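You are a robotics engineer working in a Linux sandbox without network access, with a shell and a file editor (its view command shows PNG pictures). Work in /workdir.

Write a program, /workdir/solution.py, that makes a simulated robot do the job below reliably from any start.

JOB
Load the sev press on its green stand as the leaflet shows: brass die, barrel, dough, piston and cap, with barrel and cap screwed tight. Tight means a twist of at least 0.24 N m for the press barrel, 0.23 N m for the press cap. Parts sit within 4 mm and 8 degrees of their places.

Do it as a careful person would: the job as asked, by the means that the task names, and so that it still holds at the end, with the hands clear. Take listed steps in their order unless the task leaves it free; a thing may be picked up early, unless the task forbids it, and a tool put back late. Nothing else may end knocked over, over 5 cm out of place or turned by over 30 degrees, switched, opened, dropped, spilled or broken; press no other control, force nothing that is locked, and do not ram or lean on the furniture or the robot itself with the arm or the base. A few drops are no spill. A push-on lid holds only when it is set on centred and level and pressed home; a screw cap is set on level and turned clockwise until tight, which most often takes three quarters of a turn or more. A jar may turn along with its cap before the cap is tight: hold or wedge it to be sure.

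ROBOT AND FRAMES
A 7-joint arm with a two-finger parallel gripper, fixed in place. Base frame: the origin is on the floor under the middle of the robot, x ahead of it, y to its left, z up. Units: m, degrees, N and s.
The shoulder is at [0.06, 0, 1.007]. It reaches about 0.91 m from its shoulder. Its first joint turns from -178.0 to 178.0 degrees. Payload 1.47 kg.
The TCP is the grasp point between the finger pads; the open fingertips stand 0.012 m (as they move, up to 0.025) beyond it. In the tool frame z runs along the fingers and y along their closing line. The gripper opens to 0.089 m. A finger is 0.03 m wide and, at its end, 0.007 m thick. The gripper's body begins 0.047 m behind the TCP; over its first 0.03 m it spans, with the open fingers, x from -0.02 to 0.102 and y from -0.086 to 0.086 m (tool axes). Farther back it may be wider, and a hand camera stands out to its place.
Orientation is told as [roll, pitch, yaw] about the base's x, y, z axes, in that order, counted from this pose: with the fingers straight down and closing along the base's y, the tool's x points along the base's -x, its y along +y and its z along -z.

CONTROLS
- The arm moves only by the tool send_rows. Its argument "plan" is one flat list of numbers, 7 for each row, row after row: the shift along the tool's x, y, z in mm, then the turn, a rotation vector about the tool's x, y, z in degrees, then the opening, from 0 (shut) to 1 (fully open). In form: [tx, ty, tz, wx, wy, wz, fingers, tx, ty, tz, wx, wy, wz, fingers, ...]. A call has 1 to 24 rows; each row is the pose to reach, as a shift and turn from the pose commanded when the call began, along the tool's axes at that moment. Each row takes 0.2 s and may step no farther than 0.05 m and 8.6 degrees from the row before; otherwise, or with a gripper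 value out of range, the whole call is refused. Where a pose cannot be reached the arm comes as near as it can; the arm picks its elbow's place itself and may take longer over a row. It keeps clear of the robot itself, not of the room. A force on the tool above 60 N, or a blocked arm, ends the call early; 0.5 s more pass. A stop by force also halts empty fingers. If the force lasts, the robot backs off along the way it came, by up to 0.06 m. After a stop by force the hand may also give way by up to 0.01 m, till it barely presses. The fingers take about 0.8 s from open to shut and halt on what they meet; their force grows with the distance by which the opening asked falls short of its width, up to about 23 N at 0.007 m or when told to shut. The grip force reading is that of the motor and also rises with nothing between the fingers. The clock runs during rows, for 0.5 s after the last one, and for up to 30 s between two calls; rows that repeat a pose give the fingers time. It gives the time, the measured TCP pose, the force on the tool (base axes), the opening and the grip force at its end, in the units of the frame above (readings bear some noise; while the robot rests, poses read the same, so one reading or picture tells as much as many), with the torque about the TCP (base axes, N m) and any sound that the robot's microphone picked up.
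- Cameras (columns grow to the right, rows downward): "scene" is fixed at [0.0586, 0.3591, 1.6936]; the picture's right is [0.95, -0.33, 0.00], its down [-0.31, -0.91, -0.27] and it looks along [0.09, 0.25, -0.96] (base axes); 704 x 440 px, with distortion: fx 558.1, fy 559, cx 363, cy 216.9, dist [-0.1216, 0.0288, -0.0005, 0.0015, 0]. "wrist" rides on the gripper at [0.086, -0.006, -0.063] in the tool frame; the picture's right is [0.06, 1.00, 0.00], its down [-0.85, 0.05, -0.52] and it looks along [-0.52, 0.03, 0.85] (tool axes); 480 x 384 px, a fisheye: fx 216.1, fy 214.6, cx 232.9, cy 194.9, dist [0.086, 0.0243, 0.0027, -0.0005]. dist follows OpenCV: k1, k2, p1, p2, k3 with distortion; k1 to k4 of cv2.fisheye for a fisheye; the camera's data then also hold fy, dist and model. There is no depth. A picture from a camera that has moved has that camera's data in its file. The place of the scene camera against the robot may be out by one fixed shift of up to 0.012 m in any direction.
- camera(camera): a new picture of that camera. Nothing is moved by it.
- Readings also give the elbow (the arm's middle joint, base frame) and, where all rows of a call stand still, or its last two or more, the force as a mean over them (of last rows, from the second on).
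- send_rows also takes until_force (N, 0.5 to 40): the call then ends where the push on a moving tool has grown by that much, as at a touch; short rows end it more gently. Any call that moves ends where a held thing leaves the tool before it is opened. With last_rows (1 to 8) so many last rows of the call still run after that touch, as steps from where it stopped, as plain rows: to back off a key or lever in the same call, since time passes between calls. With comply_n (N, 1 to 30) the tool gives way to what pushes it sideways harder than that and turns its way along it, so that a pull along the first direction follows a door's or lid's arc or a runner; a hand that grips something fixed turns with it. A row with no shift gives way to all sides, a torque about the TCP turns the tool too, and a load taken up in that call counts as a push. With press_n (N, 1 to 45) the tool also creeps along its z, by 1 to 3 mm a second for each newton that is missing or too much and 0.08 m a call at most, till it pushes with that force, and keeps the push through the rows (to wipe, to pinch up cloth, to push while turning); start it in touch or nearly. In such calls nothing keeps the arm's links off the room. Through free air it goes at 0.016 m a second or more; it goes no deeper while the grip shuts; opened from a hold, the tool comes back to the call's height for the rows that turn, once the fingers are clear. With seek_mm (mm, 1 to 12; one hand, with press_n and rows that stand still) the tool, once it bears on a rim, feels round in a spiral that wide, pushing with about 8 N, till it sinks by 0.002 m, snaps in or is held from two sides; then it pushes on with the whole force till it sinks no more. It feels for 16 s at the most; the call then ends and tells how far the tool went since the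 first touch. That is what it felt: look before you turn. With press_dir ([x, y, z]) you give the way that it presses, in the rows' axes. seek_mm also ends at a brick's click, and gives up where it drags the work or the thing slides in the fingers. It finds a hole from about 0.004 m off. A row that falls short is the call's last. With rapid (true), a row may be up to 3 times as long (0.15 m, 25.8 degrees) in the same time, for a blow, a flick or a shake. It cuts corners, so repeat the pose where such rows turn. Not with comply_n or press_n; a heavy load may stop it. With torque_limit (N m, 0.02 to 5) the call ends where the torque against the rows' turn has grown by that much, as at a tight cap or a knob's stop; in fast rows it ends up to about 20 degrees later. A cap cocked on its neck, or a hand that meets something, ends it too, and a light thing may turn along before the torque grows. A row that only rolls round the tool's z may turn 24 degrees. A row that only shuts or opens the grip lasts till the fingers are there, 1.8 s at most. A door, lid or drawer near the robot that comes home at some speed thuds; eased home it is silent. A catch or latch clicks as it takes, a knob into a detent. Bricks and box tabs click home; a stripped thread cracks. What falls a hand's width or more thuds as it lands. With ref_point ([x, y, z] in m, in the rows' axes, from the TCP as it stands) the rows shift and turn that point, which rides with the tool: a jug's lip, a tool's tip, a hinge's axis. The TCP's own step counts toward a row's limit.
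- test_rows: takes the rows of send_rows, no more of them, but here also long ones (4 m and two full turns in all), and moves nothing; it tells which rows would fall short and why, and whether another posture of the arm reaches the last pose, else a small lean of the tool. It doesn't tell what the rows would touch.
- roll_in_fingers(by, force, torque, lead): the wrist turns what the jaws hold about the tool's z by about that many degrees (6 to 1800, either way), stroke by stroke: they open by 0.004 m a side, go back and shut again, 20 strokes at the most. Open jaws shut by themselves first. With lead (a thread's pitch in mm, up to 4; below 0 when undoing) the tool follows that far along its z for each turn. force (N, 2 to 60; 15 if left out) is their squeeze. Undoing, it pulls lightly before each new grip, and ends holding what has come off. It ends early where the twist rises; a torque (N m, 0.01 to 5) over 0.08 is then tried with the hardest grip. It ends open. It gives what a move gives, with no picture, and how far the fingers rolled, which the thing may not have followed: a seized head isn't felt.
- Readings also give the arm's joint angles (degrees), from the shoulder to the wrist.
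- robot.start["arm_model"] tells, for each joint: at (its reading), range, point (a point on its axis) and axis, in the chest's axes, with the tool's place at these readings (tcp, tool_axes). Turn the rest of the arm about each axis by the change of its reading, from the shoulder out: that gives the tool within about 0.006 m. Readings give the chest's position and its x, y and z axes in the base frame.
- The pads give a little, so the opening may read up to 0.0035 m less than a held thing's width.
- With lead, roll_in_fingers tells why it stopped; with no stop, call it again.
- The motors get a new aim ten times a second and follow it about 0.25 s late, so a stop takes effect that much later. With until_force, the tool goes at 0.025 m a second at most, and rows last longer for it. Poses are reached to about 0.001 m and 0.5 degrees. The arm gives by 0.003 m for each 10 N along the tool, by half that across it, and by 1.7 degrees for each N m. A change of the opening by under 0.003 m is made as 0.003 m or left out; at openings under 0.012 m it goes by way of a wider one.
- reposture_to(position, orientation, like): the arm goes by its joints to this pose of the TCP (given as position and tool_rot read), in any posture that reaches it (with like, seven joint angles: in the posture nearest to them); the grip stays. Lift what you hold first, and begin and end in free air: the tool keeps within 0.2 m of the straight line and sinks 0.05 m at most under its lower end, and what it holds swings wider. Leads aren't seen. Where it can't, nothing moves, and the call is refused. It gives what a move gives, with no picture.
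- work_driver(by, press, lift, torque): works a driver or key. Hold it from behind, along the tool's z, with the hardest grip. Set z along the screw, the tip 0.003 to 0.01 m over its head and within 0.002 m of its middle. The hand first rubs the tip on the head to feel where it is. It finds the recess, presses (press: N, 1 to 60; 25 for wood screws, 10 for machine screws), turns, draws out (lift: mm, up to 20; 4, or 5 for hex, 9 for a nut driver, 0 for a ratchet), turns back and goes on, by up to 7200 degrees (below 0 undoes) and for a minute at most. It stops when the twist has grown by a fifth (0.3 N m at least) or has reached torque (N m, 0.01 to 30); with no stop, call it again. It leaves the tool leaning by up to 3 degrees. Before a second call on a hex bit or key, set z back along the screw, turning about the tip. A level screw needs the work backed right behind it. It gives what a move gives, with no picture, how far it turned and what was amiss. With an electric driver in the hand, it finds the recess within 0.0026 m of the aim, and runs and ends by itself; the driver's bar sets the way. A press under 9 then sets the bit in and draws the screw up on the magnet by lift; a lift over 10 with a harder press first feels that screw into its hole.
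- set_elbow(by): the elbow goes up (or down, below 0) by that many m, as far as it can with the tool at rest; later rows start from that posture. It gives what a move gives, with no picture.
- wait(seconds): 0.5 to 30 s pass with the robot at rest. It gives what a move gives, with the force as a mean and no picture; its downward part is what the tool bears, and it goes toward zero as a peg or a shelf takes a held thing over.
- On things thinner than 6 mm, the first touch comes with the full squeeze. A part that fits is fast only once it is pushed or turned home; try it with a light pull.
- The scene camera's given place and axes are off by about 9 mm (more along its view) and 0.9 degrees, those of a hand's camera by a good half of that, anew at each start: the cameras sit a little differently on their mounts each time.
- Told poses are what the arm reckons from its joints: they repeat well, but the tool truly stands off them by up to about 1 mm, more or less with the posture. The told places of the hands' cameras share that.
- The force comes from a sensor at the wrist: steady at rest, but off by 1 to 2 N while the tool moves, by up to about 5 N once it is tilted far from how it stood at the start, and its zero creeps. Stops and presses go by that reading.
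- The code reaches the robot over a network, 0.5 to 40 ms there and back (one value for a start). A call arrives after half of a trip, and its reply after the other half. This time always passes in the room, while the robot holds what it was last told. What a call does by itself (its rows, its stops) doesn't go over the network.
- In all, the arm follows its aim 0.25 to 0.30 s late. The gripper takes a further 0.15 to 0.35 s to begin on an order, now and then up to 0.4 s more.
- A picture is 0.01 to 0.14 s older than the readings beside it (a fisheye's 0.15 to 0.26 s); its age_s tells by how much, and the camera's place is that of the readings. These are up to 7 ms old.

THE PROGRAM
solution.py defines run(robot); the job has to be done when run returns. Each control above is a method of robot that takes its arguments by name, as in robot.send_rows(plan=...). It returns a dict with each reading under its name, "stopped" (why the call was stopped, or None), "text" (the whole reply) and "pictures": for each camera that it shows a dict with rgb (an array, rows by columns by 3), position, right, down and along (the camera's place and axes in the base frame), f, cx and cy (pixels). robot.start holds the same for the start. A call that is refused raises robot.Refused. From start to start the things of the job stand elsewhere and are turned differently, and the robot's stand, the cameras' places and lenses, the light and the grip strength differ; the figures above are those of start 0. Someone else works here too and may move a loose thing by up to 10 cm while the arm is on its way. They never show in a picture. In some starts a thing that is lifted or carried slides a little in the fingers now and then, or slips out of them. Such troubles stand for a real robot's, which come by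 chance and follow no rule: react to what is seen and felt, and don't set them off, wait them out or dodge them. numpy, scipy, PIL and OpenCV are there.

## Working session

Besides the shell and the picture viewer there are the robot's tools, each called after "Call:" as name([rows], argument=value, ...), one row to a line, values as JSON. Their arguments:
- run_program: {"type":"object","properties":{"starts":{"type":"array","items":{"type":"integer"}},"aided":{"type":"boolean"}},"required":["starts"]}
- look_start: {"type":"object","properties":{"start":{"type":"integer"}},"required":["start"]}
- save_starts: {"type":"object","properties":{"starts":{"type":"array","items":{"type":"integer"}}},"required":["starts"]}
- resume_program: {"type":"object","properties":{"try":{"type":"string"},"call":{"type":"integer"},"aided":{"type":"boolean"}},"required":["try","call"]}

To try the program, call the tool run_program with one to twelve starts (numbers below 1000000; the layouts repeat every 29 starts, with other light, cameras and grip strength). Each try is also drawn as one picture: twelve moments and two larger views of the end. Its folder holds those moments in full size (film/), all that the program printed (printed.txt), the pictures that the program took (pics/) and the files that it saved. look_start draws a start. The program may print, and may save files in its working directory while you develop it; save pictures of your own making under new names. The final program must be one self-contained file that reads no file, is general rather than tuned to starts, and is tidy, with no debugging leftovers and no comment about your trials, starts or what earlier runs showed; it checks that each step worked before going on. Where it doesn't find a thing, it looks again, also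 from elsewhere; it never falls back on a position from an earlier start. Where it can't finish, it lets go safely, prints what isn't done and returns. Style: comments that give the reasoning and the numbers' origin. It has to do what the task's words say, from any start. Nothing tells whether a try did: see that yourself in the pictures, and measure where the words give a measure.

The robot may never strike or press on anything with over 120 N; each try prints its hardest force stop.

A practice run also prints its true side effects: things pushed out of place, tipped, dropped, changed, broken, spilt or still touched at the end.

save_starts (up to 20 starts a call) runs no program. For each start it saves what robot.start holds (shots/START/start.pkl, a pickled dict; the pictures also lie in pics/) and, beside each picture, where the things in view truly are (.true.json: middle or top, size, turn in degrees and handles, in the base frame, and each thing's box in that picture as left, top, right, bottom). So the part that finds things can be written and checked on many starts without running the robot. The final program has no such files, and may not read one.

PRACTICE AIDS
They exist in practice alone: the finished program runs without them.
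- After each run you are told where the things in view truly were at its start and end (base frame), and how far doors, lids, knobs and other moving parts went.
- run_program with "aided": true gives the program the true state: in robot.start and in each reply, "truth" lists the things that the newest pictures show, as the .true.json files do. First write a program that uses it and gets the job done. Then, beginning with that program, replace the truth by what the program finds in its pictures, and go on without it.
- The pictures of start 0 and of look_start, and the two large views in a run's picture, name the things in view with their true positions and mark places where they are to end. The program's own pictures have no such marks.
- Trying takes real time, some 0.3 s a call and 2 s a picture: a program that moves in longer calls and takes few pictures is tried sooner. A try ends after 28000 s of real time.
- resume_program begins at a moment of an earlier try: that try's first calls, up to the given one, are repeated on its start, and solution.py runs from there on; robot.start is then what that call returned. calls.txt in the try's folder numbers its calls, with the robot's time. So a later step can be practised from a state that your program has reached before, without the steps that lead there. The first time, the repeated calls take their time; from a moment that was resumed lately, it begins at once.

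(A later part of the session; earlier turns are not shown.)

View /workdir/pics/a.png

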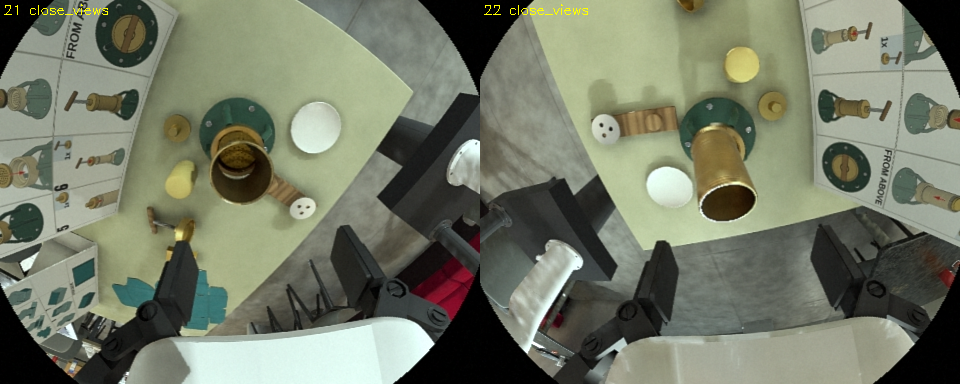

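```bash
cd /workdir && wc -l src/* && cat src/80_job.py
```

```text
    9 src/00_head.py
   79 src/10_geometry.py
   44 src/15_hand.py
   94 src/20_view.py
  196 src/30_shape.py
   59 src/40_stand.py
  194 src/50_search.py
   47 src/60_chain.py
  147 src/65_arm.py
   46 src/68_grips.py
  190 src/70_pilot.py
   71 src/72_hold.py
  495 src/80_job.py
 1671 total


# ---------------------------------------------------------------- the job

ORDER = ("die", "barrel", "dough", "piston", "cap")
SCREWED = ("barrel", "cap")

# Heights over the table in the drawing's mm: the mouth that a part has to enter, where its
# foot comes to rest, and for the screwed parts where it is once tight. Their threads catch
# 7 to 8 mm up, which takes about two and a half turns.
BARREL_TOP = 173.5
MOUTH = {"die": RING_TOP, "barrel": RING_TOP, "dough": BARREL_TOP, "piston": BARREL_TOP, "cap": BARREL_TOP}
SEAT = {"die": 69.5, "barrel": 81.5, "dough": 73.5, "piston": 140, "cap": 169.5}
HOME = {"barrel": 73.7, "cap": 162.5}
PITCH = 0.003
HOVER = 0.025  # a part is looked at this far above the mouth before it is lowered
TIGHT = 0.4    # N m: the 0.24 asked for, with a wide margin for the sensor's error


class Job:
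    def __init__(self, robot):
        self.arm, self.room = Arm(robot), Room()
        self.pilot = Pilot(self.arm, self.room)
        self.stand = None
        self.todo = list(ORDER)
        self.taken = None  # the held part as it lay before it was lifted
        self.watch = None

    def drawn_height(self, p):
        return 1000 * (p[2] - self.room.table) / self.stand.scale

    def on_axis(self, kind, height):
        return Part(kind, self.stand.point(height), np.eye(3), self.stand.scale)

    # ---- looking

    def find_stand(self):
        """Spot the stand with the scene camera, then make sure of it with the hand's."""
        arm = self.arm
        arm.grip(OPEN)
        for out in (None, 90, -20):
            if out is not None:  # the arm may be hiding it
                self.pilot.look_from(SHOULDER + 0.35 * heading(out) + 0.1 * UP, attitude(out))
            scene = View(arm.robot.camera(camera="scene")["pictures"]["scene"])
            grid, score = stand_likeness(scene, SHOULDER, 0.8, 0.004)
            if any(self.measure_stand(grid[cell]) for cell in peaks(score, 25, 0.005, 3)):
                return
        raise Setback("the stand was not found")

    def measure_stand(self, guess):
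        pilot, room = self.pilot, self.room
        over = pilot.overview(guess)
        grids, scores = zip(*(stand_likeness(view, guess, 0.3, 0.004) for view in over))
        agreed = np.median([ndimage.maximum_filter(score, 3) for score in scores], 0)
        if agreed.max() < 0.03:
            return False
        rough = Part("stand", grids[0].reshape(-1, 3)[agreed.argmax()], np.eye(3), 1)
        room.press, room.leaflet = [rough], find_leaflet(over[1:4], rough)
        around = [pilot.look_from(rough.point(160), attitude(bearing(rough.p) + side))
                  for side in (140, 50, -50, -140)]
        self.stand, mount = calibrate(around + over[1:4], rough.p)
        if support(self.stand, around) < 0.55:
            return False
        room.table, room.press = self.stand.p[2], [self.stand]
        room.leaflet = find_leaflet(over[1:4], self.stand)
        # Pictures from above cannot tell a high stand from a low camera; a touch can.
        felt = self.probe(RING_TOP + 5, RING_TOP - 7, 31)
        rise = 0 * UP if felt is None else self.stand.point(felt) - self.stand.point(RING_TOP)
        mount[:3] += around[0].axes @ rise
        self.stand, self.arm.mount = self.stand.moved(rise), mount
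        for view in over + around:
            view.remount(mount)
        room.table, room.press = self.stand.p[2], [self.stand]
        self.take_stock(over + around, self.stand.p)
        return True

    def take_stock(self, views, centre):
        self.room.loose.update(find_parts(self.todo + ["steel die"], views, centre, self.room))
        self.room.spots = find_free_spots(views, self.room) or self.room.spots

    def examine(self, kind):
        """Measure a loose part from close by; gives the pictures, or None if it is not there."""
        room = self.room
        if kind not in room.loose:
            return None
        views, others = self.pilot.close_views(room.loose[kind]), room.others(kind)
        part, share = best_of([refine(guess, views, others, (8, 5, 3, 2, 1.5))
                               for guess in tipped(room.loose[kind])], views, others)
        if share < 0.5:
            return None
        room.loose[kind] = square_up(part, views, others)
        return views

    def locate(self, kind):
        """Examine a loose part; if it is gone, search the table anew, in ever wider sweeps."""
        room, out = self.room, rot(UP, bearing(self.stand.p))
        before = room.loose.get(kind)
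        sweeps = [(0, 0), (0, 0.25), (0, -0.2), (-0.15, 0), (0.1, 0)]
        while not (views := self.examine(kind)):
            room.loose.pop(kind, None)
            if not sweeps:
                raise Setback("it was not found")
            centre = self.stand.p + out @ [*sweeps.pop(0), 0]
            self.take_stock(self.pilot.overview(centre), centre)
        if kind == "barrel" and before and room.loose[kind].axis @ before.axis < 0:
            room.loose[kind] = room.loose[kind].upturned()  # keep what is known of its ends
        return views

    # ---- taking and putting

    def settings(self, held):
        """Tool poses that have a held part upright just over its mouth, their costs and exits."""
        level = turned(swing(self.arm.R @ held.axis, UP)) @ self.arm.R
        R = turned(np.radians(np.arange(0, 360, 10))[:, None] * UP) @ level
        P = self.stand.point(MOUTH[held.kind]) + HOVER * UP - R @ held.p
        # A barrel may sink to the die. The other parts end with the fingertips on the mouth.
        lowest = P - (HOVER + (0.008 if held.kind in SCREWED else -0.01)) * UP
        cost = self.pilot.cost(lowest, R, P - lowest, girth(held), held.kind)
        exits = np.zeros_like(P)
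        if held.kind in SCREWED:
            exits = -0.06 * (R[:, :, 2] if held.kind == "barrel" else unit(R[:, :, 2] * [1, 1, 0]))
            cost = np.maximum(cost, self.pilot.cost(lowest + exits, R, 0, girth(held) + 0.02, held.kind))
        return P, R, cost, exits

    def choose_grip(self, part, most_lean):
        """Grips on a part, costed for taking it and for setting it in, and the opening to use."""
        pilot, room = self.pilot, self.room
        P, R, cost, holds = grips(part, most_lean)
        if part.kind == "die" and "steel die" in room.loose:  # close across the rest, not along it
            cost += np.abs(R[:, :, 1] @ unit(room.loose["steel die"].p - part.p))
        shut = P[:, None] + pilot.hand(girth(part) + 0.004) @ R.transpose(0, 2, 1)
        fits = part.distance(shut).min(1) > 0.001
        P, R, cost, holds = P[fits], R[fits], cost[fits], np.array(holds)[fits]
        openings = girth(part) + np.array([0.013, 0.007])
        costs = [pilot.cost(P, R, -0.075 * R[:, :, 2], opening, part.kind) for opening in openings]
        narrow = int((cost + costs[1]).min() + 0.5 < (cost + costs[0]).min())
        cost += costs[narrow]
        # A hold from which the part cannot be set in is still good for laying it down afresh.
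        then, best = np.full(len(P), np.nan), np.inf
        for index in np.argsort(cost):
            if cost[index] >= best:
                break
            if np.isnan(then[index]):
                setting = self.settings(part.in_tool(P[index], R[index]))[2].min()
                then[(holds == holds[index]).all(1)] = min(setting, 4)
            best = min(best, cost[index] + then[index])
        return P, R, cost + np.nan_to_num(then, nan=4), openings[narrow]

    def pick(self, kind):
        arm, pilot, room = self.arm, self.pilot, self.room
        views = self.locate(kind)
        planned, others = room.loose[kind], room.others(kind)
        # The hand only comes in flat for a part that stands on the press or lies far out.
        for most_lean in (92,) if planned.middle[2] > room.table + 0.1 else (52, 92):
            P, R, cost, opening = self.choose_grip(planned, most_lean)
            if np.isfinite(cost.min()):
                break
        index = pilot.travel(P, R, cost, -0.075 * R[:, :, 2])
        last = [arm.look()]
        part = square_up(refine(planned, views + last, others), views + last, others)
        if support(refine(part, last, others, (3, 2, 1.5)), last, others) < 0.35:
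            raise Setback("it has been moved")
        p, R = P[index] + part.middle - planned.middle, R[index]
        arm.grip(opening)
        short = arm.feel(p, 5, 0.004, R)
        if short > 0.006:
            arm.slide(p - 0.075 * R[:, 2], R)
            del room.loose[kind]
            raise Setback("something is in the fingers' way")
        if not arm.stopped:
            arm.slide(p, R)
        if kind == "dough":
            self.squeeze_gently(girth(part))
        else:
            arm.grip(0)
        if arm.squeeze < 1.5 or not -0.01 < arm.width - girth(part) < 0.005 or arm.width < 0.004:
            arm.grip(opening + 0.01)
            arm.slide(p - 0.075 * R[:, 2], R)
            raise Setback("the fingers missed it")
        # Closing has centred the part and squared it with the pads.
        held = part.in_tool(arm.p, arm.R)
        held = held.moved(-held.middle[1] * Y, turned(swing(held.axis, unit(held.axis * [1, 0, 1]))))
        pilot.held, self.taken = held, part
        del room.loose[kind]
        self.watch = Watch(arm, held, room.press)
        arm.slide(arm.p + 0.035 * UP, step=0.005)
        under = 0.06 - flat(part.skin() - self.stand.p).min()
        if under > 0 and part.middle[2] < room.table + 0.06:  # draw it out from among the stand's legs
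            arm.slide(arm.p + under * heading(azimuth(part.middle - self.stand.p)), step=0.005)
        pilot.check_hold()

    def squeeze_gently(self, width):
        """Hold the dough with 2 to 5 N: it weighs 1.4 N and keeps a dent from 7 N on.

        It gives by 1 mm for each 0.5 to 0.8 N. The fingers overshoot on small steps, so
        each squeeze starts from well open.
        """
        self.arm.grip(0.87 * width)
        if self.arm.squeeze < 1.8:
            self.arm.grip(width + 0.008)
            self.arm.grip(0.85 * width)

    def hover(self):
        """Bring the held part upright over its mouth; gives that pose and the way out later."""
        for _ in range(3):
            P, R, cost, exits = self.settings(self.pilot.held)
            turn = np.linalg.norm(rotvec(R @ self.arm.R.T), axis=1)
            index = self.pilot.travel(P, R, cost + 0.05 * turn)
            slid = self.watch.slide()
            if slid is None:
                break
            self.pilot.held = slid
            if np.linalg.norm(slid.p - self.watch.gripped.p) > 0.01:  # then its tilt is unsure
                raise Setback("it has slid far in the fingers")
        return P[index], R[index], exits[index]

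    def lower(self, p, R):
        """Lower the held part toward a pose until it touches; returns the way that is left."""
        if self.pilot.held.kind == "dough":
            return self.arm.creep(p, R)
        return self.arm.feel(p, 3, 0.001, R)

    def set_in(self, kind, turned_over=False):
        """Lower the held part into or onto the press and let go of it."""
        arm, pilot = self.arm, self.pilot
        # The die is let go on the ring, and a barrel's thread may catch right at its top.
        enough = MOUTH[kind] + {"die": 9, "barrel": 4, "cap": -1.5}.get(kind, -5)
        # The pads fix where a part is across them, so the search reaches farther along them.
        offsets = sorted(itertools.product(range(-4, 5), (0, 1, -1)), key=lambda o: np.hypot(o[0], 1.9 * o[1]))
        for along, across in [(0, 0)] + offsets[:21]:
            above, R, way_out = self.hover()
            above = above + 0.0015 * (along * np.cross(R[:, 1], UP) + across * R[:, 1])
            if kind in SCREWED:  # past where the thread catches
                depth = HOVER + 0.011
            else:  # open fingers would wedge in the mouth, so their lowest corner stops over it
                corner = above[2] + tip_reach(arm.width) * R[2, 2] - 0.0155 * abs(R[2, 0])
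                depth = corner - self.stand.point(MOUTH[kind] + (3 if kind == "dough" else 1))[2]
            arm.slide(above - (HOVER - 0.008) * UP, R)
            self.lower(above - depth * UP, R)
            pilot.check_hold()
            foot = self.drawn_height(pilot.held.carried(arm.p, arm.R).p)
            # The barrel's ends look alike, but only one takes the stand's thread; the other sinks in.
            wrong_end = kind == "barrel" and foot < HOME[kind] + 4 and not turned_over
            beside = kind == "cap" and foot < HOME[kind] + 1.5
            if foot < enough and not (wrong_end or beside):
                break
            arm.slide(above, R, step=0.005)
            if wrong_end:
                pilot.held = pilot.held.upturned()
                self.watch.upturn()
                return self.set_in(kind, turned_over=True)
        else:
            raise Setback("it would not go in")
        arm.grip(girth(pilot.held) + (0.02 if kind in SCREWED else 0.012))
        pilot.held = None
        arm.slide(arm.p + way_out if kind in SCREWED else at_height(arm.p, above[2]), R, step=0.008)

    def put_down(self):
        """Lay the held part on a free spot, from where it can be taken in a better way."""
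        arm, pilot, room = self.arm, self.pilot, self.room
        held = pilot.held
        tilt = RESTS[held.kind][0][0]
        spins = (0, 180) if held.kind == "cap" else range(0, 360, 10) if tilt else (0,)
        poses = []
        for spot, turn in itertools.product(room.spots[:25], range(0, 360, 20)):
            part = resting(held.kind, tilt, turn, spot, room.table, held.scale)
            R = min((rot(part.axis, spin) @ part.R @ held.R.T for spin in spins), key=lambda R: R[2, 2])
            if R[2, 2] < -0.55 and room.gap(part.skin()).min() > 0.015:
                # Mid-reach and crosswise, the hand can later lean toward either end.
                cost = 5 * abs(flat(spot - SHOULDER) - 0.55) + 0.5 * abs(part.axis @ heading(bearing(spot)))
                poses.append((part.p - R @ held.p, R, cost, part))
        R = self.taken.R @ held.R.T  # as a last resort it goes back where it was
        poses.append((self.taken.p - R @ held.p, R, 6, self.taken))
        P, R, cost, parts = (np.array(column) for column in zip(*poses))
        index = pilot.travel(P, R, cost + pilot.cost(P, R, 0.06 * UP), 0.06 * UP)
        arm.slide(P[index] + 0.015 * UP, R[index])
        if self.lower(P[index] - 0.01 * UP, R[index]) < 0.002:
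            raise Setback("the table was not felt")
        arm.grip(girth(held) + 0.013)
        pilot.held, room.loose[held.kind] = None, parts[index]
        arm.slide(arm.p + 0.06 * UP)

    # ---- checking and screwing

    def probe(self, highest, lowest, radius=0):
        """Feel down with shut fingers, on the press's axis or that far toward the robot.

        Gives the height of what they meet, or None; all sizes are in the drawing's mm.
        """
        arm, out = self.arm, bearing(self.stand.p)
        leans, sides = np.array(list(itertools.product((0, 5, 10), range(-120, 121, 30)))).T
        R = np.array([attitude(out + side, lean, out) for lean, side in zip(leans, sides)])
        over = self.stand.point(highest) + 0.03 * UP - heading(out) * radius * self.stand.scale / 1000
        P = over - 0.008 * R[:, :, 2]  # leaning fingers fit the barrel best by their middle
        turn = np.linalg.norm(rotvec(R @ arm.R.T), axis=1)
        index = self.pilot.travel(P, R, self.pilot.cost(P, R) + leans / 4 + 0.1 * turn)
        arm.grip(0)
        arm.slide(P[index], R[index])
        below = (self.pilot.hand(0) @ R[index].T)[:, 2].min() * UP
        end = at_height(P[index], self.stand.point(lowest)[2]) - below
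        if arm.feel(end + 0.012 * UP, 2, 0.003) < 0.002:
            arm.feel(end, 1.5, 0.0006)
        height = self.drawn_height(arm.p + below) if arm.stopped else None
        arm.slide(P[index], R[index])
        arm.grip(OPEN)
        return height

    def centre_die(self):
        """Nudge a die that hangs on the ring's edge inward, from three pairs of sides."""
        arm, out = self.arm, bearing(self.stand.p)
        width = girth(self.on_axis("die", 0)) + 0.002
        p = self.stand.point(RING_TOP) + (tip_reach(width) + 0.0012) * UP
        for side in (60, 0, -60):
            self.pilot.swivel(p + 0.02 * UP, attitude(out + side))
            arm.feel(p, 3, 0.003)
            arm.grip(width)
            arm.grip(OPEN)
        arm.slide(p + 0.02 * UP)

    def lies_inside(self, kind):
        """Whether the die, the dough or the piston is felt at its height in the press."""
        top = SEAT[kind] + LENGTH[kind]
        for _ in range(3):
            height = self.probe(MOUTH[kind], top - 6)
            if height is None or height < top + 3.5:
                return height is not None
            if kind == "die":
                self.centre_die()
        raise Stuck("it sits too high in the press")

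    def sight_on_press(self, kind):
        """The barrel or cap as it is seen standing on the press, or None."""
        room = self.room
        room.loose[kind] = self.on_axis(kind, SEAT[kind])
        views = self.pilot.close_views(room.loose[kind])
        guesses = [self.on_axis(kind, height).moved(0, rot(UP, spin)) for height in (SEAT[kind], HOME[kind])
                   for spin in range(0, 180 if kind == "cap" else 1, 15)]
        part, share = best_of([refine(guess, views, room.press, (6, 4, 3, 2, 1.5)) for guess in guesses],
                              views, room.press)
        if share < 0.45:
            del room.loose[kind]
            return None
        room.loose[kind] = part
        return part

    def strokes(self, part, back):
        """Clockwise strokes round a part on the press: their poses, lengths and costs."""
        out, cap = bearing(self.stand.p), part.kind == "cap"
        hub = at_height(self.stand.p, part.point(HANDLE_HEIGHT if cap else 86)[2])
        turns = turned(-np.radians(TURN_STEP) * np.arange(28)[:, None] * UP)
        # At full stretch the hand only gets there leaning, and then sweeps part of a cone.
        choices = list(itertools.product((0, 12, 22, 32), (130, 90, 60, 40), (1, -1)))
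        R = []
        for lean, ahead, side in choices:
            fingers = attitude(0, lean, out + ahead)[:, 2]
            bar = part.R[:, 0] * [1, 1, 0] if cap else heading(out + ahead)
            R.append(turns @ tool_axes(fingers, side * unit(np.cross(fingers, bar))))
        R = np.array(R)
        P = hub + R[..., 2] * (0.008 - tip_reach(girth(part)))
        flat_P, flat_R = P.reshape(-1, 3), R.reshape(-1, 3, 3)
        good = self.pilot.cost(flat_P, flat_R, 0, OPEN, part.kind).reshape(P.shape[:2]) < 1.6
        lengths = good.cumprod(1).sum(1) - 4  # the last four steps are kept for tightening
        cost = self.pilot.cost(P[:, 0], R[:, 0], -back * R[:, 0, :, 2], OPEN, part.kind)
        cost += np.array(choices)[:, 0] / 2 - lengths
        return P, R, lengths, np.where(lengths > 2, cost, np.inf)

    def twist(self):
        """The torque on the hand about the press's axis; a thread's resistance is above zero."""
        return self.arm.torque[2] + np.cross(self.arm.p - self.stand.p, self.arm.force)[2]

    def tighten(self, zero):
        """Turn on in small steps up to the full twist, let go, and give the twist reached."""
        arm, twists = self.arm, []
        for _ in range(25):
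            twists.append(self.twist())
            if twists[-1] - zero > TIGHT or (len(twists) > 5 and twists[-1] - zero < 0.1):
                break
            turn = rot(UP, -2)
            arm.follow(*arm.line(self.stand.p + turn @ (arm.p - self.stand.p), turn @ arm.R, 1, rests=1))
        arm.grip(OPEN)
        return max(twists) - self.twist()

    def screw(self, part):
        """Screw a part down stroke by stroke; tells whether it came tight."""
        arm, pilot = self.arm, self.pilot
        P, R, lengths, cost = self.strokes(part, 0.035)
        index = pilot.travel(P[:, 0], R[:, 0], cost, -0.035 * R[:, 0, :, 2])
        if arm.feel(P[index, 0], 4, 0.004, R[index, 0]) > 0.004:
            raise Setback("the fingers did not get round it")
        arm.slide(P[index, 0], R[index, 0])
        total, stalls = 0, 0
        while total < 1300 and stalls < 4:  # a thread that has caught is home well before that
            zero = self.twist()
            arm.grip(0)
            if arm.width < 0.006:
                raise Setback("the fingers missed it")
            start, count = arm.R, lengths[index]
            lead = np.arange(count)[:, None] * UP * PITCH * TURN_STEP / 360
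            arm.follow(arm.p + P[index, :count] - P[index, 0] - lead,
                       R[index, :count] @ R[index, 0].T @ start, torque_limit=0.15)
            done = (20 - azimuth(arm.R @ start[0])) % 360 - 20
            total += done
            if arm.stopped:
                # Smooth pads may slip on the barrel short of the full twist. The cap's
                # handle cannot, and the twist given to the cap passes through the barrel.
                if self.tighten(zero) > (TIGHT - 0.05 if part.kind == "cap" else 0.2):
                    break
                stalls += 1
            arm.grip(OPEN)
            part = part.moved(-UP * PITCH * done / 360, rot(UP, azimuth(arm.R @ start[0])))
            self.room.loose[part.kind] = part
            P, R, lengths, cost = self.strokes(part, 0)
            index = cost.argmin()
            pilot.swivel(P[index, 0], R[index, 0])
        arm.slide(arm.p - 0.035 * arm.R[:, 2])
        if stalls == 4:
            raise Stuck("it binds, but does not take the full twist")
        return total < 1300

    def barrel_foot(self):
        """The height of the barrel in the ring, by a touch on its rim."""
        top = self.probe(BARREL_TOP + 10, BARREL_TOP - 3, 24)
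        if top is None:
            raise Setback("its rim was not felt")
        return top - BARREL_TOP + HOME["barrel"]

    def screwed_on(self, kind):
        """Screw on the barrel or cap if it stands on the press; whether it ended tight and home."""
        part = self.sight_on_press(kind)
        if part is None or angle(part.axis, UP) > 6:
            return False
        if kind == "barrel":
            foot = self.barrel_foot()
            part = self.on_axis(kind, foot)
            if foot < HOME[kind] + 2 or not self.screw(part):  # no thread holds it: wrong end down
                self.room.loose[kind] = part.upturned()
                return False
            part = self.on_axis(kind, self.barrel_foot())
        elif self.screw(part):
            part = self.sight_on_press(kind)
        else:
            return False
        if part is None or self.drawn_height(part.p) > HOME[kind] + 3:
            raise Stuck("it went tight before it was home")
        del self.room.loose[kind]
        self.room.press.append(part)
        return True

    # ---- the sequence

    def free_hand(self):
        """Put down whatever is held and open the fingers."""
        if self.pilot.held:
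            self.put_down()
        self.arm.grip(OPEN)

    def load(self, kind):
        """Get one part into its place, starting over after each setback."""
        finish = self.screwed_on if kind in SCREWED else self.lies_inside
        delivered = False  # whether it may be in the press; even one that slipped may be
        setbacks = []
        for _ in range(16):
            try:
                self.free_hand()
                if delivered and finish(kind):
                    return
                delivered = False
                self.pick(kind)
                delivered = True
                self.set_in(kind)
            except Setback as why:
                print(f"{kind}: {why}")
                delivered &= self.pilot.held is None
                setbacks.append(str(why))
                if setbacks.count(str(why)) == 5:
                    raise
        raise Stuck("it could not be put in")

    def withdraw(self):
        out = bearing(self.arm.p)
        self.pilot.look_from(at_height(SHOULDER + 0.42 * heading(out), self.room.table + 0.36), attitude(out))


def run(robot):
    job = Job(robot)
    try:
        job.find_stand()
        while job.todo:
            job.load(job.todo[0])
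            print(f"{job.todo.pop(0)}: done")
    except (Stuck, Setback, robot.Refused) as why:
        print(f"Stopped at the {job.todo[0]}: {why}. Not done: {', '.join(job.todo)}.")
    for step in (job.free_hand, job.withdraw):
        with contextlib.suppress(Setback, robot.Refused):
            step()
```

```bash
cd /workdir && cat src/70_pilot.py src/65_arm.py
```

```text
# ---------------------------------------------------------------- finding ways

AMPLE = 0.03    # a gap from which on more room brings no gain
CLUTTER = 0.02  # height of the low things that are not modelled: saucer, die rest, sweet box
LOOSE = 0.075   # height of the tallest loose part, the dough, which may have been put anywhere
AROUND = np.vstack([np.eye(3), -np.eye(3)])


class Room:
    """What is known to stand on the table."""

    def __init__(self):
        self.table = TABLE_GUESS
        self.leaflet = None
        self.press = []  # the stand and the parts fixed on it
        self.loose = {}
        self.spots = []

    def others(self, kind):
        return self.press + [part for part in self.loose.values() if part.kind != kind]

    def gap(self, points, but=None):
        """Distance of points from everything on the table but one kind of part."""
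        gap = np.full(points.shape[:-1], AMPLE)
        if not self.press:
            return gap
        stand = self.press[0]
        for part in self.others(but) + [Part("legs", stand.p, stand.R, stand.scale)]:
            near = ((points - part.middle) ** 2).sum(-1) < 0.11 ** 2
            gap[near] = np.minimum(gap[near], part.distance(points[near]))
        return np.minimum(gap, self.leaflet.distance(points))


def crowding(gap):
    """Cost of a gap: slight down to 6 mm, then steep. The models err on the large side by 4 mm."""
    cost = 0.4 * (1 - gap / AMPLE) + np.maximum(0.006 - gap, 0) / 0.002
    return np.where(gap > -0.004, cost, np.inf)


class Pilot:
    """Takes the hand, and what it holds, about the room without touching anything."""

    def __init__(self, arm, room):
        self.arm, self.room = arm, room
        self.held = None  # the part in the fingers, in the tool's frame

    def hand(self, width=None):
        return hand_points(self.arm.width if width is None else width, self.arm.eye)

    def spread(self, P, R, q, body):
        """Base-frame points of a body that rides with the tool, followed by the forearm's."""
        joints = self.arm.chain.forward(q)[2]
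        forearm = np.linspace(joints[:, 5], joints[:, 3], 6, axis=1)[:, :, None] + 0.055 * AROUND
        return np.concatenate([P[:, None] + body @ R.transpose(0, 2, 1),
                               forearm.reshape(len(P), -1, 3)], 1)

    def cost(self, P, R, back=0, width=None, but=None):
        """How awkward tool poses are when entered straight from P + back; inf if impossible."""
        body = self.hand(width)
        total = np.zeros(len(P))
        for share in (0, 1, 0.25, 0.6) if np.any(back) else (0,):
            live = np.flatnonzero(np.isfinite(total))
            if not len(live):
                break
            at = (P + share * back)[live]
            q, strain = self.arm.chain.solve(at, R[live])
            points = self.spread(at, R[live], q, body)
            floor = np.full(points.shape[1], CLUTTER - 0.004)
            floor[:len(body)][body[:, 2] > -0.015] = -0.0045  # fingers may go down to the table
            gap = np.minimum(self.room.gap(points, but), points[..., 2] - self.room.table - floor)
            total[live] = np.maximum(total[live], strain + crowding(gap.min(1)))
        return total

    def raised(self, p, R, body, height, aside):
        """Joints for a pose lifted until all of the body is that high, and drawn within reach."""
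        lift = max(self.room.table + height - (p + body @ R.T)[:, 2].min(), 0)
        if aside and flat(p - self.room.press[0].p) > 0.04:
            p = p + aside * heading(azimuth(p - self.room.press[0].p))
        pulls = np.arange(-0.1, 0.2, 0.02)
        P = p + lift * UP - pulls[:, None] * heading(bearing(p))
        q, strain = self.arm.chain.solve(P, np.tile(R, (len(P), 1, 1)))
        return q[np.argmin(strain + 25 * np.abs(pulls))]

    def routes(self, p, R):
        """Clear ways to a pose, lowest first. Blending joint angles keeps them within reach."""
        arm, chain = self.arm, self.arm.chain
        body = np.vstack([self.hand()] + ([self.held.skin()] if self.held else []))
        start, goal = arm.posture(), chain.solve(p[None], R[None])[0][0]
        for flare, height, aside in itertools.product(
                (0.1, 0.01), (0, 0.11, 0.16, 0.22, 0.27, 0.33), (0, 0.05) if self.room.press else (0,)):
            stops = [self.raised(*pose, body, height, aside) for pose in ((arm.p, arm.R), (p, R)) if height]
            stops = [start, *stops, goal]
            q = np.vstack([np.linspace(a, b, int(np.abs(b - a).max() / 2) + 2)
                           for a, b in zip(stops, stops[1:])])
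            P, axes = chain.forward(q)[:2]
            points = self.spread(P, axes, q, body)
            gone = np.r_[0, np.linalg.norm(np.diff(points, axis=0), axis=2).max(1).cumsum()]
            after, before = (flare * way + 0.1 * np.maximum(way - 0.25, 0) for way in (gone, gone[-1] - gone))

            def roomy(gap, need):  # the ends may be tight, but the way has to open out from there
                funnel = np.minimum(gap[0] + after, gap[-1] + before)
                return (gap >= np.minimum(funnel - 0.004, need)).all()

            if (roomy(points[..., 2].min(1) - self.room.table, LOOSE)
                    and roomy(self.room.gap(points).min(1), 0.02)):
                yield self.paced(q, P, axes, p, R)

    def paced(self, q, P, axes, p, R):
        """Rows along a finely sampled way, ending at rest exactly at its goal."""
        shifts = np.linalg.norm(np.diff(P, axis=0), axis=1) / (0.02 if self.held else 0.03)
        turns = np.degrees(np.linalg.norm(rotvec(axes[1:] @ axes[:-1].transpose(0, 2, 1)), axis=1))
        rows = np.r_[0, np.maximum(np.maximum(shifts, turns / (TURN_STEP - 0.5)), 1e-6).cumsum()]
        count = int(rows[-1]) + 1
        share = np.minimum(np.arange(1, count + 3) / count, 1)
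        paced = np.column_stack([np.interp(share * rows[-1], rows, joint) for joint in q.T])
        way, axes = self.arm.chain.forward(paced)[:2]
        return way + np.outer(1 - share, self.arm.p - P[0]) + np.outer(share, p - P[-1]), axes

    def travel(self, P, R, cost, back=0):
        """Go to P + back of the cheapest pose that can be reached; returns its index."""
        arm = self.arm
        if self.room.gap(arm.p + self.hand() @ arm.R.T).min() >= AMPLE and not self.held:
            arm.settle_elbow()
        starts = P + back
        for index in np.argsort(cost)[:min(12, np.isfinite(cost).sum())]:
            for _ in range(3):  # a move may be cut short with nothing amiss
                clear = (way for way in self.routes(starts[index], R[index])
                         if arm.can_follow(np.vstack([way[0], P[index]]), np.vstack([way[1], R[index, None]])))
                way = next(clear, None)
                if way is None:
                    break
                arrived = arm.follow(*way)
                self.check_hold()
                if arrived:
                    return index
        raise Setback("no clear way was found")

    def swivel(self, p, R):
        """Turn the hand on the spot, whichever way round its joints allow."""
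        arm = self.arm
        q = np.linspace(arm.posture(), arm.chain.solve(p[None], R[None])[0][0], 100)
        axes = self.paced(q, *arm.chain.forward(q)[:2], p, R)[1]
        arm.follow(np.linspace(arm.p, p, len(axes)), axes)
        arm.slide(p, R)

    def look_from(self, p, R):
        """A picture from a pose, or from the nearest one within reach."""
        pulls = np.arange(-0.2, 0.3, 0.02)
        P, R = p - pulls[:, None] * heading(bearing(p)), np.tile(R, (len(pulls), 1, 1))
        self.travel(P, R, self.cost(P, R) + 50 * np.abs(pulls))
        return self.arm.look()

    def overview(self, centre):
        """Five pictures from above the leaflet's height that cover 0.35 m round a point."""
        views = []
        for ahead, left, lean in ((-0.17, -0.08, 10), (-0.04, -0.13, 25), (-0.04, 0.03, 25),
                                  (-0.04, 0.19, 25), (-0.17, 0.12, 10)):
            p = at_height(centre + rot(UP, bearing(centre)) @ [ahead, left, 0], self.room.table + 0.31)
            views.append(self.look_from(p, attitude(bearing(centre), lean, bearing(centre))))
        return views

    def close_views(self, part):
        """Two pictures of a place from about 0.2 m, their lines of sight well apart."""
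        arm, out = self.arm, bearing(part.middle)
        choices = np.array(list(itertools.product((0.2, 0.25, 0.31), (0, 15, 30, 45), range(-140, 141, 20))))
        R = np.array([attitude(out + side, lean, out) for _, lean, side in choices])
        sights = R @ arm.gaze
        eyes = part.middle - choices[:, :1] * sights
        P = eyes - R @ arm.eye
        cost = self.cost(P, R) + choices @ [8, 0.005, 0] + angle(sights, -UP) / 100
        lines = np.linspace(part.middle, eyes, 12, axis=1)[:, 3:]
        cost += 2 * (1 - self.room.gap(lines, part.kind).min(1) / AMPLE)
        cost[self.room.gap(P[:, None] + self.hand() @ R.transpose(0, 2, 1)).min(1) < 0.02] = np.inf
        views = []
        for _ in range(2):
            turn = np.abs(choices[:, 2] - wrap(camera_side(arm.R) - bearing(arm.p)))
            index = self.travel(P, R, cost + turn / 1000)
            views.append(arm.look())
            cost += np.maximum(40 - angle(sights, sights[index]), 0) / 10
        return views

    def check_hold(self):
        if self.held is None:
            return
        # Fingers told to shut close up when they lose a part; on dough they only go slack.
        if self.arm.width < girth(self.held) - (0.012 if self.held.kind == "dough" else 0.005) or self.arm.squeeze < 0.8:
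            self.held = None
            raise Setback("it slipped out of the fingers")


# ---------------------------------------------------------------- the arm

class Setback(Exception):
    """A step did not come out as planned; it may be tried afresh."""


class Stuck(Exception):
    """The job cannot go on."""


GUARD = 15     # N: well over the sensor's error with a load, far under what would do harm
TURN_STEP = 8  # degrees a row; the robot takes up to 8.6
# Stops that are no bump: a limit that was asked for, a slip, the robot keeping clear of itself.
HARMLESS_STOPS = ("asked", "left the tool", "near the robot's body")


class Arm:
    """The robot's controls, in terms of base-frame poses, and its latest readings."""

    def __init__(self, robot):
        self.robot = robot
        self.chain = Chain(robot.start)
        self.read(robot.start)
        self.opening = OPEN
        self.mount = np.zeros(6)
        self.wary = False  # after one bump, all moves are slow and end at a touch
        camera = robot.start["pictures"]["wrist"]
        self.eye = (camera["position"] - self.p) @ self.R
        # Things are best seen a little above the picture's middle, away from the fingers.
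        self.gaze = unit(np.array(camera["along"]) - 0.1 * np.array(camera["down"])) @ self.R

    def read(self, reply):
        self.p = np.array(reply["position"], float)
        self.R = Rotation.from_euler("xyz", reply["tool_rot"], degrees=True).as_matrix() @ FINGERS_DOWN
        self.joints = np.array(reply["joint angles"], float)
        self.width, self.squeeze = reply["grip_width"], reply["gripper_force"]
        self.force, self.torque = np.array(reply["wrist_force"]), np.array(reply["torque"])
        self.stopped = reply["stopped"] or ""

    def plan(self, P, R):
        """Rows for a list of poses. Counting from the measured pose cancels the arm's sag."""
        turns = np.degrees(rotvec(self.R.T @ R))
        for before, turn in zip(turns, turns[1:]):
            if np.linalg.norm(turn - before) > 180:  # past half a turn: keep counting on
                turn -= 360 * unit(turn)
        rows = np.column_stack([1000 * (P - self.p) @ self.R, turns,
                                np.full(len(P), np.clip(self.opening / OPEN, 0, 1))])
        return rows.ravel().tolist()

    def follow(self, P, R, **options):
        """Go through poses until they are done or the robot stops; tells whether all were done."""
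        if self.wary:
            options.setdefault("until_force", GUARD)
        for first in range(0, max(len(P) - 1, 1), 23):  # calls overlap by a row
            rows = P[first:first + 24], R[first:first + 24]
            self.read(self.robot.send_rows(plan=self.plan(*rows), **options))
            if self.stopped and not any(words in self.stopped for words in HARMLESS_STOPS):
                self.wary = True
                raise Setback("the arm met something")
            if self.stopped or not self.is_at(rows[0][-1], rows[1][-1], 0.004, 2):
                return False
        return True

    def is_at(self, p, R, distance, degrees):
        return (np.linalg.norm(p - self.p) < distance
                and np.linalg.norm(rotvec(self.R.T @ R)) < np.radians(degrees))

    def can_follow(self, P, R):
        some = np.unique(np.linspace(0, len(P) - 1, 24).round().astype(int))
        try:
            return not self.robot.test_rows(plan=self.plan(P[some], R[some])).get("would fall short")
        except self.robot.Refused:
            return False

    def line(self, p, R, step, rests=0):
        """Poses along a straight line, the last one repeated for the arm to come to rest."""
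        turn = rotvec(R @ self.R.T)
        count = int(max(np.linalg.norm(p - self.p) / step, np.degrees(np.linalg.norm(turn)) / TURN_STEP)) + 1
        share = np.minimum(np.arange(1, count + rests + 1) / count, 1)[:, None]
        return self.p + share * (p - self.p), turned(share * turn) @ self.R

    def slide(self, p, R=None, step=0.012):
        """A short straight move, repeated if it leaves the tool off by 0.7 mm or more."""
        R = self.R if R is None else R
        for _ in range(3):
            self.follow(*self.line(p, R, step, rests=2), until_force=GUARD)
            if "force" in self.stopped:
                self.wary = True
                raise Setback("the arm met something")
            if self.is_at(p, R, 0.0007, 0.6):
                break
        if not self.is_at(p, R, 0.005, 3):
            raise Setback("the arm fell short")

    def feel(self, p, force, step, R=None):
        """Go straight toward a point until a touch; returns the way that is left.

        The force reading jumps as the arm sets off, so a touch has to be felt twice.
        """
        R = self.R if R is None else R
        touch = None
        for _ in range(6):
            if self.follow(*self.line(p, R, step), until_force=force):
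                break
            if touch is not None and np.linalg.norm(self.p - touch) < 0.0015:
                break
            touch = self.p
        return np.linalg.norm(p - self.p)

    def creep(self, p, R):
        """Lower a lightly held part in short moves until it rests on something.

        A stop by force would take so slack a grip for empty fingers and upset it.
        """
        self.grip(self.opening)
        carried = self.force[2]
        for point in self.line(p, R, 0.004)[0]:
            self.follow(*self.line(point, R, 0.003, rests=3))
            if self.force[2] - carried > 1.3:
                break
        return np.linalg.norm(p - self.p)

    def grip(self, opening):
        self.opening = min(opening, OPEN)
        for _ in range(2):  # the robot cuts the call short if a part shifts in the fingers
            if self.follow(*self.line(self.p, self.R, 1, rests=2)):
                break

    def posture(self):
        """The joint angles that the present pose has with the elbow straight up."""
        q, strain = self.chain.solve(self.p[None], self.R[None])
        return q[0] if np.isfinite(strain[0]) and np.abs(q[0] - self.joints).max() < 120 else self.joints

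    def settle_elbow(self):
        """Undo the sideways drift that the elbow gathers over many rows, the tool staying put."""
        q = self.posture()
        if np.abs(q - self.joints).max() > 35 and self.R[2, 2] < -0.5:
            told = Rotation.from_matrix(self.R @ FINGERS_DOWN).as_euler("xyz", degrees=True)
            with contextlib.suppress(self.robot.Refused):
                self.read(self.robot.reposture_to(position=self.p.tolist(), orientation=told.tolist(),
                                                  like=q.tolist()))

    def look(self):
        picture = self.robot.camera(camera="wrist")["pictures"]["wrist"]
        return View(picture, (self.p, self.R, self.width), self.mount)
```

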